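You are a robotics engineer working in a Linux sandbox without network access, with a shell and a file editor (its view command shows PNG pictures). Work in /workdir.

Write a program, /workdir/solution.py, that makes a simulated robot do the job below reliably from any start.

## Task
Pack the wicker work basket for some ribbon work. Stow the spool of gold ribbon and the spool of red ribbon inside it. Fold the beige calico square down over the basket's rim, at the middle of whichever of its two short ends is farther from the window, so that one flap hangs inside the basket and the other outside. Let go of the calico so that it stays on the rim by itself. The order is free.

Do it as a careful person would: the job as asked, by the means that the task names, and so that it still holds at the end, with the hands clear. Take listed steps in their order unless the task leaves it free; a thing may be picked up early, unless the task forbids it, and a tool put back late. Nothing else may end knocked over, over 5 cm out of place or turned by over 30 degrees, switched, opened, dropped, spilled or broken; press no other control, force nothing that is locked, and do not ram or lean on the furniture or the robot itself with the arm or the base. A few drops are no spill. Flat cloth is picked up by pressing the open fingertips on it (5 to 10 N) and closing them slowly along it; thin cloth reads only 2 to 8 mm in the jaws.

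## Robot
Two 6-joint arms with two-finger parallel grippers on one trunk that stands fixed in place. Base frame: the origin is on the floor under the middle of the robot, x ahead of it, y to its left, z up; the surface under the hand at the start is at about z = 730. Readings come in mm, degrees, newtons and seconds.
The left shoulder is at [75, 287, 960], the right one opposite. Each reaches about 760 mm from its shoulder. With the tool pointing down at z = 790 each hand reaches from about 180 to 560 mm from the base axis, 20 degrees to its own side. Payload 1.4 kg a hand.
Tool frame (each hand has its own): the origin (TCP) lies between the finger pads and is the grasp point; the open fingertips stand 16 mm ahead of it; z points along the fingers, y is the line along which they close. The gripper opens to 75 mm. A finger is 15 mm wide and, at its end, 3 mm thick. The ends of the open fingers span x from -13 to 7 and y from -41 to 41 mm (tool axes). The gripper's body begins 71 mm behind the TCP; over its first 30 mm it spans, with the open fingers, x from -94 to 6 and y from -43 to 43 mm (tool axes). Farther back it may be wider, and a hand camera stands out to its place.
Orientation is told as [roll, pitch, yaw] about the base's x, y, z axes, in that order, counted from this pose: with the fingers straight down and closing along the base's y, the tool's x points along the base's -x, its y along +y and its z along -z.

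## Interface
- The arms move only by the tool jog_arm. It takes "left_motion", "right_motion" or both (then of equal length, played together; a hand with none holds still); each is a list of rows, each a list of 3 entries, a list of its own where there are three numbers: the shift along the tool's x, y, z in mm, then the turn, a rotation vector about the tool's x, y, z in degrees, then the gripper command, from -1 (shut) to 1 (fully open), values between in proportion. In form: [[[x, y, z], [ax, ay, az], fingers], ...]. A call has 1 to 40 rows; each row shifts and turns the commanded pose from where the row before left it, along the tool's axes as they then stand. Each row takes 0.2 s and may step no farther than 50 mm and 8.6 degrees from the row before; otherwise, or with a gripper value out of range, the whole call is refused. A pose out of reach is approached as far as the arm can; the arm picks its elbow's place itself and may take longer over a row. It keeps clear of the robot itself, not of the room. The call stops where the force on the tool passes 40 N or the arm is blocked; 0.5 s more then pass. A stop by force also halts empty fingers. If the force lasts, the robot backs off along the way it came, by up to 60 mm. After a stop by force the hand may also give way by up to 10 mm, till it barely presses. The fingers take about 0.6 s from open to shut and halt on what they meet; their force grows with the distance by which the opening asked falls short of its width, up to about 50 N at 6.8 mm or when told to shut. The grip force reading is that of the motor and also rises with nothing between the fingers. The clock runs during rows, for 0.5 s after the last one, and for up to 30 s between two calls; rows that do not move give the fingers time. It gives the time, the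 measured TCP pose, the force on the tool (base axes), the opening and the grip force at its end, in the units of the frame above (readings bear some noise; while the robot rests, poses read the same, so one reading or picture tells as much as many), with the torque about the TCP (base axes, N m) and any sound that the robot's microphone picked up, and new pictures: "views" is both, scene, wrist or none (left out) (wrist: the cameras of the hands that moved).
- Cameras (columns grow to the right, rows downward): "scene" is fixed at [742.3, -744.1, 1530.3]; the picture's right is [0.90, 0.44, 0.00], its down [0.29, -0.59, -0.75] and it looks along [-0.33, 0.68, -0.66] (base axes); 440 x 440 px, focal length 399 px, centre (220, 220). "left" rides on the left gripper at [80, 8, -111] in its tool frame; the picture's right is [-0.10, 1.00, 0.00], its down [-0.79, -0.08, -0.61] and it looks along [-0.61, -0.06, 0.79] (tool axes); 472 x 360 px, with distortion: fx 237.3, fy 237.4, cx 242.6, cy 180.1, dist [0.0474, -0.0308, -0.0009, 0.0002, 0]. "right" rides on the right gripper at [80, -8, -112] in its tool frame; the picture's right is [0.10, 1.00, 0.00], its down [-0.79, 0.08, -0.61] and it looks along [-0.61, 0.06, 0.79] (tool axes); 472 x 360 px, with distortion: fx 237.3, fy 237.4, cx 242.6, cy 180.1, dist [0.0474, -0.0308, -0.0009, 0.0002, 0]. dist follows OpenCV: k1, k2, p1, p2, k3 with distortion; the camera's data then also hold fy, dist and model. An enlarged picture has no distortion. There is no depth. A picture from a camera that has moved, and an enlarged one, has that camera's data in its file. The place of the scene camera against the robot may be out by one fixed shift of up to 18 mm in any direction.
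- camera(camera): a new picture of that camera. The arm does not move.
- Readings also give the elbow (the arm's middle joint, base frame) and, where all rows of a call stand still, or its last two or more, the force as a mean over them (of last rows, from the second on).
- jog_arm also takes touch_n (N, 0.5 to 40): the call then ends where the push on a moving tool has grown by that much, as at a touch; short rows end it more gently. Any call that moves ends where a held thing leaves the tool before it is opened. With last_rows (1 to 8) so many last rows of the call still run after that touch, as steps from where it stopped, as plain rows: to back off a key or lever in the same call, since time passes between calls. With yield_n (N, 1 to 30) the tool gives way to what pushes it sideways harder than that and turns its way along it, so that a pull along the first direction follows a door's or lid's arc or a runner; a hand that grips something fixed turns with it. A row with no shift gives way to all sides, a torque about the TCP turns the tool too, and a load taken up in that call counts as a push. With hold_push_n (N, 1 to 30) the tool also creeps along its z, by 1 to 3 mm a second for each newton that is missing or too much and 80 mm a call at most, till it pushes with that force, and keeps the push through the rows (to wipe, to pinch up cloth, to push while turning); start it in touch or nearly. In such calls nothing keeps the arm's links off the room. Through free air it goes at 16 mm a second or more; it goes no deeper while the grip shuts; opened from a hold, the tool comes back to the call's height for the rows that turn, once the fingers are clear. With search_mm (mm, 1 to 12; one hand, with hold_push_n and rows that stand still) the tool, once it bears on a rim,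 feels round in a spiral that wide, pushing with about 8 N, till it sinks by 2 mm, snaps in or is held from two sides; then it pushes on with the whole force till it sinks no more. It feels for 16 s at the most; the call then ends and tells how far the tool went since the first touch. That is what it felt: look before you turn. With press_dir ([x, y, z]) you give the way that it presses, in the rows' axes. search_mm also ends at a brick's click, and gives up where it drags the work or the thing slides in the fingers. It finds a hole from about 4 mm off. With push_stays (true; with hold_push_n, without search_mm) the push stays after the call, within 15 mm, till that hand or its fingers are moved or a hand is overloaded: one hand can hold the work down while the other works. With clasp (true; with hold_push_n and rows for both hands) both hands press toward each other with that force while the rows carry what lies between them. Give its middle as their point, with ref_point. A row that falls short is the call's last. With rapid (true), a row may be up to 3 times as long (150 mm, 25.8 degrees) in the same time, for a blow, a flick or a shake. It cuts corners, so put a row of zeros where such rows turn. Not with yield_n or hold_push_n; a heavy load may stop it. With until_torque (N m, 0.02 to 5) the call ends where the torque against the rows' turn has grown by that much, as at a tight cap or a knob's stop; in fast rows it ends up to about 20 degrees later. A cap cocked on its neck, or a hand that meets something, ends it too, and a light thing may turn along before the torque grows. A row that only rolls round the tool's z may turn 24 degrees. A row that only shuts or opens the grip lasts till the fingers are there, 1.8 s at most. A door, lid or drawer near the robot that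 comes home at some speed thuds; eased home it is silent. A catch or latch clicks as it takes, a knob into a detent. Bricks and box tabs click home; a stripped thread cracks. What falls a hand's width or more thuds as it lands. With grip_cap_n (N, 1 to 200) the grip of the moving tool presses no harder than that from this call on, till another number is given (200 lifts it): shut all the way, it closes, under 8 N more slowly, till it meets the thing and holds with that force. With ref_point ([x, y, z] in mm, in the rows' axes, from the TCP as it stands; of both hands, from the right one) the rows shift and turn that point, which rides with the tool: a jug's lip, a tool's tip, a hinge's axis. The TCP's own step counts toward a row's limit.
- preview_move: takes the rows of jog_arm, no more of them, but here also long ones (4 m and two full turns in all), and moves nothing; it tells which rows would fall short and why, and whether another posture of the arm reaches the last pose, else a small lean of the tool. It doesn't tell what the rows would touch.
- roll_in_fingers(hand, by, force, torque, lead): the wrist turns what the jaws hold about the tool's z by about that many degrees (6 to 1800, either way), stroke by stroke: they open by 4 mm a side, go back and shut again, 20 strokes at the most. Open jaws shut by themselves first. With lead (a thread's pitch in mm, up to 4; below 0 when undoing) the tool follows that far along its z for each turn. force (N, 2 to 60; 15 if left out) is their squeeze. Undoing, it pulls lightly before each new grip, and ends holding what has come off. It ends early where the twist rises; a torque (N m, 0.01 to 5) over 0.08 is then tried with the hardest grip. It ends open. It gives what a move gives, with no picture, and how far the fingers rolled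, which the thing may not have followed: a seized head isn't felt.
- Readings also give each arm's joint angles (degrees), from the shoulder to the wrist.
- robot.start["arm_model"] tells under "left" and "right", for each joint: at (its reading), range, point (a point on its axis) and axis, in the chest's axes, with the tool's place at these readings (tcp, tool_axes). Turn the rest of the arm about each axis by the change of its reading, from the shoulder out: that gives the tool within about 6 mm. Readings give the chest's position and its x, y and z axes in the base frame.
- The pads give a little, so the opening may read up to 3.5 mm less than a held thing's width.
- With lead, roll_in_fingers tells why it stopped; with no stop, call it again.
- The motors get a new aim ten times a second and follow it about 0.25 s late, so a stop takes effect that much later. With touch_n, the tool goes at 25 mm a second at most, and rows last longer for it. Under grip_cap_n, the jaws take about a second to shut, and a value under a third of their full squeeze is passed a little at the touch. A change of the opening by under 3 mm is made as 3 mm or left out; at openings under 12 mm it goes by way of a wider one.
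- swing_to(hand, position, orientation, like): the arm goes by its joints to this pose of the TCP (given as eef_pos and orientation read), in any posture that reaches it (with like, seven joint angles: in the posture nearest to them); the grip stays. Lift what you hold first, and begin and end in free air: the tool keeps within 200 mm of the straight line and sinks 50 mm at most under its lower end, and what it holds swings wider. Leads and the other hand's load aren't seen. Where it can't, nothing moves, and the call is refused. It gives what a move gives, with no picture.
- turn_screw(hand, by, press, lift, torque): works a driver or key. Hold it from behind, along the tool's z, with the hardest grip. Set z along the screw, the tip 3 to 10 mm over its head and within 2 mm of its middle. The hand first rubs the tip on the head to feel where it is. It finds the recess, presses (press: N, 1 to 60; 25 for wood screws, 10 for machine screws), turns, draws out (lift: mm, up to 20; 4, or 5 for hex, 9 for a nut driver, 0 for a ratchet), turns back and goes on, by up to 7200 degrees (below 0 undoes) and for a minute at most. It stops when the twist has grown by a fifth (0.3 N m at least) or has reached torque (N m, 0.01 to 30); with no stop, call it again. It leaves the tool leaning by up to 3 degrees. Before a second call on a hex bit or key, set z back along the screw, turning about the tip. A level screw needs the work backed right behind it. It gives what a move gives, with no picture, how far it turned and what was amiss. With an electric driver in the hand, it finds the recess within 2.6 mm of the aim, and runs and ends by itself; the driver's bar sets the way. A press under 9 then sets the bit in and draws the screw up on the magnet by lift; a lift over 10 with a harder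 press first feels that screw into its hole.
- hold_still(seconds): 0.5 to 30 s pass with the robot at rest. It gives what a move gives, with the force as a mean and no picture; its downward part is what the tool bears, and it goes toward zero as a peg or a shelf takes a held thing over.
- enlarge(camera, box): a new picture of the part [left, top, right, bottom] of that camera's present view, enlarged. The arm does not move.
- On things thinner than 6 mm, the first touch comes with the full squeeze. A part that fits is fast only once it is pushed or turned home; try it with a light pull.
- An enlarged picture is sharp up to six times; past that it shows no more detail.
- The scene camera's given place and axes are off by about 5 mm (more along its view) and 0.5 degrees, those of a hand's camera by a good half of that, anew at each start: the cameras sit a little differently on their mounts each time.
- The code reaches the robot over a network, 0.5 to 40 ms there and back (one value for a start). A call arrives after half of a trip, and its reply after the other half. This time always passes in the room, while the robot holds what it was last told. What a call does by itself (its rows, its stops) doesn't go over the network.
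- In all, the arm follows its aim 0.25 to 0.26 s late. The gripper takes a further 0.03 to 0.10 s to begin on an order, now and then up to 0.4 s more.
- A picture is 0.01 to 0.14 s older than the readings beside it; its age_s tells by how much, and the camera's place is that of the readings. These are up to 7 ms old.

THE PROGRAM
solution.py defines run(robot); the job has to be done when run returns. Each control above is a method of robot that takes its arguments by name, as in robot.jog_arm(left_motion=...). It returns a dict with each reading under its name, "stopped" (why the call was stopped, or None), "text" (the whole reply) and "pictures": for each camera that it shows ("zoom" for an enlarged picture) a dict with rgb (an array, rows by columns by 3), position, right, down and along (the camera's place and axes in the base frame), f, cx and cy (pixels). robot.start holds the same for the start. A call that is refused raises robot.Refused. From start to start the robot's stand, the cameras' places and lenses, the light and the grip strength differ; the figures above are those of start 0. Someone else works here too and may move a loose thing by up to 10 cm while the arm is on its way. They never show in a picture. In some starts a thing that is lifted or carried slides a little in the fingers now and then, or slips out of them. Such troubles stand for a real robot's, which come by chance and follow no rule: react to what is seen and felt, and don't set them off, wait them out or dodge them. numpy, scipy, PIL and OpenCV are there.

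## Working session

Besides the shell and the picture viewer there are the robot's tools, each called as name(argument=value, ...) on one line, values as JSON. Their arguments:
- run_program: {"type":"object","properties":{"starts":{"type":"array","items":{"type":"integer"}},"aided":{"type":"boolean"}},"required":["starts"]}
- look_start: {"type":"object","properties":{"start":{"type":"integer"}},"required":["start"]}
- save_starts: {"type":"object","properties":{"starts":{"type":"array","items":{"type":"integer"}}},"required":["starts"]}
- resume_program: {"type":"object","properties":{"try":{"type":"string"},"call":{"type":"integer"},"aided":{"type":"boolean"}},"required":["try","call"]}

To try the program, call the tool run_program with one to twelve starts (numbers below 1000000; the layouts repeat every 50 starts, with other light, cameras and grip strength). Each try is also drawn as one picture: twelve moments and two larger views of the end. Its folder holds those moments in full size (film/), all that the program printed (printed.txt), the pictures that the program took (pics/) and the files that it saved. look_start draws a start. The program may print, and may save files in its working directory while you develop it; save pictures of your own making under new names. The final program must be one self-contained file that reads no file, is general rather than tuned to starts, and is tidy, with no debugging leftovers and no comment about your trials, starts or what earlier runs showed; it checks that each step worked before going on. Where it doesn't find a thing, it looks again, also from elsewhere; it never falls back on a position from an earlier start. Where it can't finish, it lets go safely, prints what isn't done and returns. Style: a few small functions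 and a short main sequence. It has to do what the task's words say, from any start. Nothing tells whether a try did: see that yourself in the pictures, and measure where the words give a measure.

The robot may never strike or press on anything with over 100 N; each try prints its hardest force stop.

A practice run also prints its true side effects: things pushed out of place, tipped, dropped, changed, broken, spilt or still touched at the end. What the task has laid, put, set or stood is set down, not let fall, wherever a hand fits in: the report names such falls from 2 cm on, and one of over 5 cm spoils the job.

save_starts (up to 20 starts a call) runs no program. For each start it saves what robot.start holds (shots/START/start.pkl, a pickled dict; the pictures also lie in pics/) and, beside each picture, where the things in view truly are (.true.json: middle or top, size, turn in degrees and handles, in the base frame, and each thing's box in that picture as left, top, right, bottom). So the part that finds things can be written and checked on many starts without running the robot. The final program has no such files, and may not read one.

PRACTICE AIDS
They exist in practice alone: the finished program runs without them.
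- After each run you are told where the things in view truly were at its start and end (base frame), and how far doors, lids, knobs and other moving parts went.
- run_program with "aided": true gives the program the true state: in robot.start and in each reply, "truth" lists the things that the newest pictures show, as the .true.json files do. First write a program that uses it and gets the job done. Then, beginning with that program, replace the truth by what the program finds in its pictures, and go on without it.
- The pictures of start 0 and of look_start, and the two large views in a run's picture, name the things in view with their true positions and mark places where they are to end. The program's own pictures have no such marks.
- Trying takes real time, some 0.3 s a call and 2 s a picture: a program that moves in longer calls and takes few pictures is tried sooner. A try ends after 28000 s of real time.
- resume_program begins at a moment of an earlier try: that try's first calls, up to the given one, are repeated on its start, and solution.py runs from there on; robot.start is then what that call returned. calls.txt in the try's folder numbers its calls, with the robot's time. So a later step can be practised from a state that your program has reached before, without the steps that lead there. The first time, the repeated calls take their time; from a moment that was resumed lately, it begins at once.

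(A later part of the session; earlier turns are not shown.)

```bash
cd /workdir && cat src/head.py src/arm.py
```

```text
"""Pack the work basket: hang the calico over its rim and stow the two spools of ribbon.

The left hand hangs the calico and then draws the basket into the right hand's reach by its rim.
The spools are taken by their top flanges and stood in it, and the basket is slid back to its place.
"""
import collections
import copy
import itertools

import cv2
import numpy as np
from scipy.optimize import minimize
from scipy.spatial.transform import Rotation

# Lengths are in mm and angles in degrees, in the base frame.
TABLE = 730.0
RIM = TABLE + 90
FLOOR = TABLE + 9
BASKET_HALF = np.array([150.0, 100.0])
CORNER = 36.0
RIM_LINE = 143.0
COLOURS = ('gold', 'red')
SPOOL_RADIUS, SPOOL_HEIGHT = 34.5, 70.0
LOOSE_ENDS = {'gold': 265.0}  # the length of ribbon that trails from a spool
CALICO_SIDE = 195.0
JAWS = 75.0

WORK_AREA = np.array([560.0, 0.0, TABLE])
UP = np.array([0.0, 0.0, 1.0])


class Trouble(Exception):
    """A step went wrong."""


def heading(degrees):
    """The level unit vector with this bearing."""
    return np.array([np.cos(np.radians(degrees)), np.sin(np.radians(degrees)), 0.0])


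def bearing(vector):
    return np.degrees(np.arctan2(vector[1], vector[0]))


def at_height(point, z):
    return np.array([point[0], point[1], z], float)


def apart(a, b):
    """The level distance between two points."""
    return np.hypot(a[0] - b[0], a[1] - b[1])


# ---------------------------------------------------------------- moving

FINGERS_DOWN = np.diag([-1.0, 1.0, -1.0])


def attitude(toward, tilt, twist=0.0):
    """Tool axes: the fingers lean from straight down toward a bearing, twisted about themselves."""
    return Rotation.from_euler('ZYZ', [toward, -tilt, twist], degrees=True).as_matrix() @ FINGERS_DOWN


class Arm:
    """One arm, moved through poses: pairs of a position and the tool's axes."""

    def __init__(self, robot, side):
        self.robot, self.side, self.state = robot, side, robot.start
        self.sign = 1 if side == 'left' else -1
        self.shoulder = np.array([60.0, 300.0 * self.sign, 960.0])
        self.opening = JAWS
        self.way_back = []  # poses that return what the hand carries to where it lay

    @property
    def pos(self):
        return np.array(self.state[self.side + '_eef_pos'])

    @property
    def axes(self):
        angles = self.state[self.side + '_orientation']
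        return Rotation.from_euler('xyz', angles, degrees=True).as_matrix() @ FINGERS_DOWN

    @property
    def width(self):
        return self.state[self.side + '_gripper_width']

    def facing(self, point):
        return bearing(point - self.shoulder)

    def reaches(self, point, axes):
        """Whether the pose leaves the elbow well bent and the wrist short of its stop."""
        wrist = point + axes @ [-44.5, 0, -240.5] - self.shoulder
        out = np.hypot(wrist[0], wrist[1])
        span = np.hypot(out - 20, wrist[2])
        if not 120 < span < 488:
            return False
        forearm = np.arctan2(wrist[2], out - 20) - np.arccos((span ** 2 + 252 ** 2 - 264 ** 2) / (2 * 252 * span))
        lean = np.arctan2(axes[:2, 2] @ wrist[:2] / out, -axes[2, 2])
        return np.degrees(forearm - lean) < 8

    def least_tilt(self, point, toward, twist=0.0, tilt=0.0):
        """The least lean, from tilt on, at which the point is in reach; 90 if it never is."""
        return next((t for t in np.arange(tilt, 75) if self.reaches(point, attitude(toward, t, twist))), 90)

    def pose(self, point, toward, twist=0.0, tilt=0.0):
        """A pose at the point that leans by tilt, or by as much more as the reach needs."""
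        tilt = self.least_tilt(point, toward, twist, tilt)
        if tilt == 90:
            raise Trouble(f'it is out of reach of the {self.side} arm')
        return point, attitude(toward, tilt, twist)

    def near(self, point, axes):
        """The pose with these axes, drawn in toward the shoulder as far as the reach needs."""
        drawn_in = (point - back * heading(self.facing(point)) for back in range(0, 500, 3))
        return next((p for p in drawn_in if self.reaches(p, axes)), point), axes

    def play(self, steps, **options):
        """Runs steps of a shift and a turn in the tool's axes and an opening."""
        rows = [[list(map(float, shift)), list(map(float, turn)), float(2 * opening / JAWS - 1)]
                for shift, turn, opening in steps]
        for i in range(0, len(rows), 40):
            self.state = self.robot.jog_arm(**{self.side + '_motion': rows[i:i + 40]}, **options)
            if self.state['stopped']:
                raise Trouble(self.state['stopped'])

    def move(self, *poses, step=15.0):
        """Goes along straight lines through the poses, by at most step a row."""
        steps, pos, axes = [], self.pos, self.axes
        for goal, goal_axes in poses:
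            turn = Rotation.from_matrix(axes.T @ goal_axes).as_rotvec(degrees=True)
            count = int(max(np.linalg.norm(goal - pos) / step, np.linalg.norm(turn) / min(8, step / 3))) + 1
            for _ in range(count):
                steps.append((axes.T @ (goal - pos) / count, turn / count, self.opening))
                axes = axes @ Rotation.from_rotvec(turn / count, degrees=True).as_matrix()
            pos = goal
        self.play(steps)

    def arrive(self, *poses, step=10.0, within=3.0):
        """Like move, and then takes out what the soft joints have left over. Gives what is still left."""
        self.move(*poses, step=step)
        left = [np.linalg.norm(self.pos - poses[-1][0])]
        while left[-1] > within and len(left) < 4:
            self.move(poses[-1], step=8)
            left.append(np.linalg.norm(self.pos - poses[-1][0]))
            if left[-1] > max(12, 0.8 * left[-2]):
                break  # something is in the way
        return left[-1]

    def travel(self, pose):
        """Goes to a pose high over the table and round the shoulder."""
        poses = [pose]
        if abs(self.facing(self.pos) - self.facing(pose[0])) > 45:
            halfway = Rotation.from_matrix([self.axes, pose[1]]).mean().as_matrix()
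            way = heading((self.facing(self.pos) + self.facing(pose[0])) / 2)
            poses.insert(0, (at_height(self.shoulder + 320 * way, 990), halfway))
        self.move(*poses, step=40)

    def fingers(self, opening, rows=2, **options):
        """Sets the jaws and gives them some rows' time, with the tool standing still."""
        self.opening = opening
        self.play([(np.zeros(3), np.zeros(3), opening)] * rows, **options)

    def park(self):
        """Rises and swings out to the side, clear of the work and of the scene camera's view."""
        if self.pos[2] < RIM + 90:
            self.move(self.near(at_height(self.pos, RIM + 110), self.axes), step=20)
        self.opening = JAWS
        rest = at_height(self.shoulder + 280 * heading(62 * self.sign), 1000)
        if np.linalg.norm(self.pos - rest) > 30:
            self.travel((rest, attitude(20 * self.sign, 0)))

    def withdraw(self):
        """Sets down what the hand may still carry, lets go and parks."""
        way_back, self.way_back = self.way_back, []
        if way_back and self.width > 0.8 and 'left the tool' not in (self.state['stopped'] or ''):
            self.arrive(*way_back, within=6)
        if self.opening < 60:
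            self.fingers(JAWS)
        self.park()

    def picture(self):
        """The hand camera's whole view, without distortion."""
        rows, columns = self.robot.start['pictures'][self.side]['rgb'].shape[:2]
        return self.robot.enlarge(camera=self.side, box=[0, 0, columns, rows])['pictures']['zoom']

    def overview(self, point, _half):
        """Aims the hand camera at a point from well above and gives its picture."""
        toward = self.facing(point)
        out = np.clip(apart(point, self.shoulder) - 150, 280, 430)
        place = at_height(self.shoulder + out * heading(toward), 1020)
        tilt = np.degrees(np.arctan2(apart(point, self.shoulder) - out, place[2] - point[2])) - 12
        self.travel(self.near(place, attitude(toward, max(tilt, 0))))
        return self.picture()
```

```bash
cd /workdir && cat src/see.py
```

```text
# ---------------------------------------------------------------- reading pictures

def project(picture, points):
    """Pixels of base-frame points; those behind the camera fall far outside the picture."""
    rays = np.asarray(points) - picture['position']
    depth = np.maximum(rays @ picture['along'], 1e-3)
    return np.stack([picture['cx'] + picture['f'] * (rays @ picture['right']) / depth,
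                     picture['cy'] + picture['f'] * (rays @ picture['down']) / depth], -1)


def blur(image, sigma):
    return cv2.GaussianBlur(image, (0, 0), sigma)


def ramp(values, zero, one):
    return np.clip((values - zero) / (one - zero), 0, 1)


def tints(rgb):
    """Red over green, green over blue and brightness, as logarithms."""
    return np.log(rgb + 8) @ np.float32([[1, 0, 0], [-1, 1, 1], [0, -1, 0]])


def grain(brightness, sigma):
    return blur(np.abs(brightness - blur(brightness, sigma)), sigma)


def wood_tint(picture):
    """The table's tint in this picture: it stands in for the light and the camera's colour cast."""
    tint = tints(blur(np.float32(picture['rgb']), 1))
    wood = (tint[..., 0] > 0.12) & (tint[..., 1] > 0.28) & (grain(tint[..., 2], 3) < 0.02)
    return np.median(tint[wood], 0) if wood.sum() > 200 else np.float32([0.31, 0.52, 4.76])


class View:
    """A picture redrawn on a plane through a centre, with its colours told against the table's.

    The plane is level, unless the directions of its rows and columns are given.
    """

    def __init__(self, picture, centre, half, scale=2.0, axes=np.eye(3)[:2]):
        self.eye, self.centre = np.array(picture['position']), np.array(centre, float)
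        self.scale, self.axes = scale, np.array(axes)
        self.middle = int(half / scale)
        self.size = 2 * self.middle + 1
        self.points = self.place(np.dstack(np.meshgrid(np.arange(self.size), np.arange(self.size))))
        pixels = np.float32(project(picture, self.points))
        self.seen = ((pixels >= 0) & (pixels <= np.array(picture['rgb'].shape[1::-1]) - 1)).all(-1)
        rgb = cv2.remap(np.float32(picture['rgb']), np.clip(pixels, -1, 5000), None, cv2.INTER_LINEAR,
                        borderMode=cv2.BORDER_REPLICATE)
        self.grain = grain(tints(rgb)[..., 2], 3.5 / scale)
        self.wood = wood_tint(picture)
        self.tint = tints(blur(rgb, 0.8)) - self.wood

    def place(self, cells):
        """Base-frame points of cells of the view."""
        return self.centre + (np.asarray(cells, float) - self.middle) * self.scale @ self.axes

    def cells(self, points):
        """Where base-frame points, on the plane or off it, show in the view."""
        rays, normal = np.asarray(points) - self.eye, np.cross(*self.axes)
        depth = np.maximum(rays @ normal / ((self.centre - self.eye) @ normal), 1e-3)
        return (self.eye + rays / depth[..., None] - self.centre) @ self.axes.T / self.scale + self.middle

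    def silhouette(self, points):
        """The share of each cell that a convex body with these corners covers."""
        hull = cv2.convexHull(np.int32(np.clip(self.cells(points), -5000, 5000) * 16))
        blank = np.zeros((self.size, self.size), np.uint8)
        return cv2.fillConvexPoly(blank, hull, 255, cv2.LINE_AA, 4) / np.float32(255)

    def like(self, red, yellow, spread):
        """How well each cell has this tint, from 0 to 1."""
        distance = np.hypot(self.tint[..., 0] - red, 0.8 * (self.tint[..., 1] - yellow))
        return ramp(distance, 1.5 * spread, 0.75 * spread) * self.seen

    def stuff(self, name):
        """How well each cell looks like the named stuff, from 0 to 1."""
        red, yellow, bright = self.tint.transpose(2, 0, 1)
        grey = lambda: np.maximum(self.like(-0.34, -0.51, 0.13), self.like(*-self.wood[:2], 0.1))
        return self.seen * {
            'wood': lambda: self.like(0, 0, 0.13) * ramp(self.grain, 0.09, 0.03),
            'wicker': lambda: self.like(-0.08, -0.08, 0.15) * ramp(self.grain, 0.03, 0.09),
            'calico': lambda: self.like(-0.26, -0.32, 0.09) * ramp(bright, -0.9, -0.6) * ramp(self.grain, 0.1, 0.05),
            'pale': lambda: ramp(-red - yellow, 0.35, 0.45),
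            'cloth': lambda: ramp(-red - yellow, 0.08, 0.2) * ramp(self.grain, 0.08, 0.04),
            'flange': lambda: grey() * ramp(bright, -0.8, -0.4),
            'red': lambda: ramp(red - yellow, 0.3, 0.5) * ramp(red, 0.1, 0.25),
            'gold': lambda: ramp(yellow - red, 0.08, 0.2) * ramp(yellow, -0.05, 0.1),
        }[name]()


def best_fit(misfit, start, steps):
    """The parameters near start at which misfit is least."""
    simplex = np.vstack([start, start + np.diag(steps)])
    return minimize(misfit, start, method='Nelder-Mead',
                    options=dict(initial_simplex=simplex, xatol=0.2, fatol=np.inf)).x


def stamp(image, pattern):
    """The mean of the image under the pattern, for the pattern centred on every cell."""
    weights = np.float32(pattern / (pattern.sum() + 1))
    return cv2.filter2D(np.float32(image), -1, weights, borderType=cv2.BORDER_CONSTANT)


def mean_under(image, pattern):
    return np.vdot(image, pattern) / (pattern.sum() + 1)


def largest_patch(mask):
    count, labels, stats, _ = cv2.connectedComponentsWithStats(mask)
    return labels == (1 + np.argmax(stats[1:, cv2.CC_STAT_AREA]) if count > 1 else -1)


def opened(mask, size):
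    return cv2.morphologyEx(np.uint8(mask), cv2.MORPH_OPEN, np.ones((size, size)))


def peak(view, scores):
    row, column = np.unravel_index(np.argmax(scores), scores.shape)
    return scores[row, column], view.place([column, row])


class Basket:
    """The basket by the middle of its rim and the bearing of its long axis, away from the robot."""

    def __init__(self, centre, yaw):
        self.centre, self.yaw = at_height(centre, RIM), (yaw + 90) % 180 - 90
        self.axes = np.array([heading(self.yaw), heading(self.yaw + 90), UP])

    def point(self, along, across=0.0, up=0.0):
        return self.centre + np.array([along, across, up]) @ self.axes

    def local(self, points):
        return (np.asarray(points) - self.centre) @ self.axes.T

    def toward(self, other, part):
        return Basket(self.centre + part * (other.centre - self.centre), self.yaw + part * (other.yaw - self.yaw))

    def outside(self, points):
        """The level distance of points from the rim's outer edge; below zero within it."""
        beyond = np.abs(self.local(points)[..., :2]) - BASKET_HALF + CORNER
        return np.linalg.norm(np.maximum(beyond, 0), axis=-1) + np.minimum(beyond.max(-1), 0) - CORNER

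    def corners(self):
        turn = np.radians(np.arange(5, 360, 10))
        round_ = np.c_[np.cos(turn), np.sin(turn)]
        rings = [np.c_[np.sign(round_) * (BASKET_HALF - CORNER) + (CORNER - inset) * round_, 0 * turn + up]
                 for inset, up in ((3, -1), (0, -7), (15, TABLE - RIM))]
        return self.centre + np.vstack(rings) @ self.axes


def basket_in(picture, around, half):
    """Fits the basket's outline to the wicker in a picture. Gives the fit, its centre and the basket."""
    view = View(picture, at_height(around, RIM), half)
    wicker, wood = view.stuff('wicker'), view.stuff('wood')
    evidence = wicker - wood
    trials = [(*peak(view, stamp(evidence, view.silhouette(Basket(view.centre, yaw).corners()))), yaw)
              for yaw in range(-90, 90, 15)]
    _, centre, yaw = max(trials, key=lambda trial: trial[0])
    fit = best_fit(lambda p: -np.vdot(evidence, view.silhouette(Basket(p[:2], p[2]).corners())),
                   np.r_[centre[:2], yaw], [10, 10, 6])
    basket = Basket(fit[:2], fit[2])
    return mean_under(wicker - 2 * wood, view.silhouette(basket.corners())), basket.centre, basket


def circle(centre, axis, radius):
    turn = np.radians(np.arange(0, 360, 15))[:, None]
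    first = np.cross(axis, [0.6, 0, 0.8])
    first /= np.linalg.norm(first)
    return centre + radius * (np.cos(turn) * first + np.sin(turn) * np.cross(axis, first))


def spool_sketch(view, centre, axis):
    """What shows of a spool's flanges, of its ribbon and of the ground round it."""
    toward = axis * np.sign(axis @ (view.eye - centre)) * SPOOL_HEIGHT / 2
    near, far = (view.silhouette(circle(centre + end, axis, SPOOL_RADIUS)) for end in (toward, -toward))
    ribbon = view.silhouette(np.vstack([circle(centre + end, axis, 26) for end in (toward, -toward)])) * (1 - near)
    whole = np.maximum(ribbon, np.maximum(near, far))
    around = cv2.dilate(whole, np.ones((11, 11))) - cv2.dilate(whole, np.ones((3, 3)))
    return np.maximum(near, 0.3 * far * (1 - ribbon)), ribbon, around


def spool_in(picture, around, half, colour, axes):
    """Seeks a spool with its axis along any of axes. Gives the fit, its middle and its axis."""
    view = View(picture, at_height(around, TABLE + SPOOL_HEIGHT / 2), half)
    grey, wound, wood = view.stuff('flange'), view.stuff(colour), view.stuff('wood')
    in_reach, trials = np.linalg.norm(view.points[..., :2], axis=-1) < 830, []
    for axis in axes:
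        flanges, ribbon, ground = spool_sketch(view, view.centre, axis)
        if axis[2]:
            fits = stamp(grey, flanges) * np.sqrt(np.abs(stamp(wound, ribbon)))
        else:  # the end that shows may be the underside, which is card of the table's colour
            fits = 0.8 * stamp(wound, ribbon) * (1 - stamp(wound + 0.2 * wood, flanges))
        trials.append((*peak(view, fits * in_reach * (1 - stamp(np.maximum(grey, wound), ground))), axis))
    return max(trials, key=lambda trial: trial[0])


def flange_in(picture, top):
    """Fits an ellipse to the edge of a spool's top near the given point. Gives how well, and its middle.

    Its width across the line of sight tells the distance, even if the camera is tipped.
    """
    view = View(picture, top, 115, scale=1.0)
    grey, colours = view.stuff('flange'), np.float32(view.tint * [1, 1, 0.4])
    near_by = view.silhouette(circle(view.centre, UP, 42))
    turn = np.radians(np.arange(0, 360, 10))[:, None]
    across, away = (wave(turn) * heading(bearing(top - view.eye) + a) for wave, a in ((np.cos, 90), (np.sin, 0)))
    ring = lambda p, out: at_height(p, top[2]) + (p[2] + out) * across + (p[3] + out) * away

    def edge(p):
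        rings = np.float32(view.cells([ring(p, out * p[2] / SPOOL_RADIUS) for out in (-5, -2, 2)]))
        deep, inner, outer = cv2.remap(colours, rings, None, cv2.INTER_LINEAR)
        contrast = lambda other: np.tanh(np.linalg.norm(other - inner, axis=1) / 0.3).mean()
        return contrast(outer) - contrast(deep) - 0.5 * (p[3] / p[2] - 1) ** 2

    def fit_from(size):
        radii = SPOOL_RADIUS * np.array([size, size ** 1.6])
        disc = [view.silhouette(ring(np.r_[top[:2], radii], out)) for out in (-3, 3, 11)]
        _, guess = peak(view, (stamp(grey, disc[0]) - 0.7 * stamp(grey, disc[2] - disc[1]) + 1) * near_by)
        return best_fit(lambda p: -edge(p), np.r_[guess[:2], radii], [2, 2, 1.5, 1.5])

    fit = max(map(fit_from, 1.09 ** np.arange(-4, 6)), key=edge)
    return edge(fit), view.eye + (at_height(fit, top[2]) - view.eye) * SPOOL_RADIUS / fit[2]


def spool_top_in(picture, around, colour):
    """Seeks a standing spool near a point. Gives how well its top fits and the top's middle."""
    fit, middle, _ = spool_in(picture, around, 140, colour, [UP])
    return flange_in(picture, at_height(middle, TABLE + SPOOL_HEIGHT)) if fit > 0.25 else (0, middle)


def calico_in(picture, around, half, basket):
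    """The largest patch of calico on the table. Gives its share of the square, its middle and its points."""
    view = View(picture, at_height(around, TABLE), half)
    top = view.points[opened(view.stuff('wood') + view.stuff('wicker') > 0.5, 5) > 0]
    if len(top) < 3:
        return 0, view.centre, top
    near_by = np.linalg.norm(view.points - basket.point(-300), axis=-1) < 330
    table = near_by & (view.silhouette(top) > 0.5) & (view.silhouette(basket.corners()) < 0.5)
    points = view.points[largest_patch(opened((view.stuff('calico') > 0.5) & table, 5))]
    return len(points) * (view.scale / CALICO_SIDE) ** 2, points.mean(0) if len(points) else view.centre, points


def ribbon_in(picture, middle, colour):
    """Seeks a spool's ribbon from the side. Gives how well it shows, and how far left of the middle."""
    left = heading(bearing(middle - picture['position']) + 90)
    view = View(picture, middle, 70, axes=(left, UP))
    fit, found = peak(view, stamp(view.stuff(colour), np.ones((17, 27))))
    return fit, (found - middle) @ left


def calico_edge_in(picture, spot, forward, aside):
    """How far ahead of a spot the calico gives way to bare table, on a strip so far to the left of it."""
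    view = View(picture, spot, 140, scale=1.0)
    ahead, left = np.arange(-40, 100), np.cross(UP, forward)
    strip = spot + ahead[:, None, None] * forward + (aside + np.arange(-15, 15, 3))[:, None] * left
    warmth = cv2.remap(view.tint[..., :2].sum(-1), np.float32(view.cells(strip)), None, cv2.INTER_LINEAR).mean(1)
    rise = np.convolve(warmth, [1, 1, 1, 0, 0, 0, -1, -1, -1], 'valid') / 3
    return ahead[4 + np.argmax(rise > max(0.15, 0.7 * rise.max()))] + 2 if rise.max() > 0.15 else None


def flap_in(picture, basket):
    """How long the calico looks on the outside of the basket's near wall, at its middle."""
    view = View(picture, basket.point(-BASKET_HALF[0], 0, -70), 130, axes=(basket.axes[1], UP))
    strip = (view.stuff('cloth') * (view.tint[..., 2] > -1.2))[:, view.middle - 20:view.middle + 21]
    return view.scale * np.sum(strip.mean(1) > 0.3)


def calico_offset_in(picture, basket):
    """How far left of the end's middle the calico covers the near rim, if enough of it shows there."""
    view = View(picture, basket.point(-RIM_LINE), 150)
    along, across, _ = basket.local(view.points).transpose(2, 0, 1)
    on_rim = (np.abs(basket.outside(view.points) + 7) < 7) & (along < -120)
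    covered = across[on_rim & opened(view.stuff('pale') > 0.5, 3).astype(bool)]
    return covered.mean() if len(covered) > 30 else None


def window_in(picture):
    """The largest busy patch on the plain walls above the horizon. Gives its share of the picture and its bearing."""
    rgb = np.float32(picture['rgb'])
    columns, rows = np.meshgrid(np.arange(rgb.shape[1]) - picture['cx'], np.arange(rgb.shape[0]) - picture['cy'])
    rays = np.dstack([columns, rows, 0 * rows + picture['f']]) @ [picture[key] for key in ('right', 'down', 'along')]
    brightness = tints(blur(rgb, 1))[..., 2]
    detail = grain(brightness, 4)
    busy = detail > 2 * np.percentile(detail, 30) + 0.006
    fingers = cv2.dilate(opened(brightness < np.median(brightness) - 0.8, 7), np.ones((21, 21)))
    window = largest_patch(opened(busy & (rays[..., 2] > 0) & (fingers == 0), 35))
    return window.mean(), bearing(rays[window].sum(0))
```

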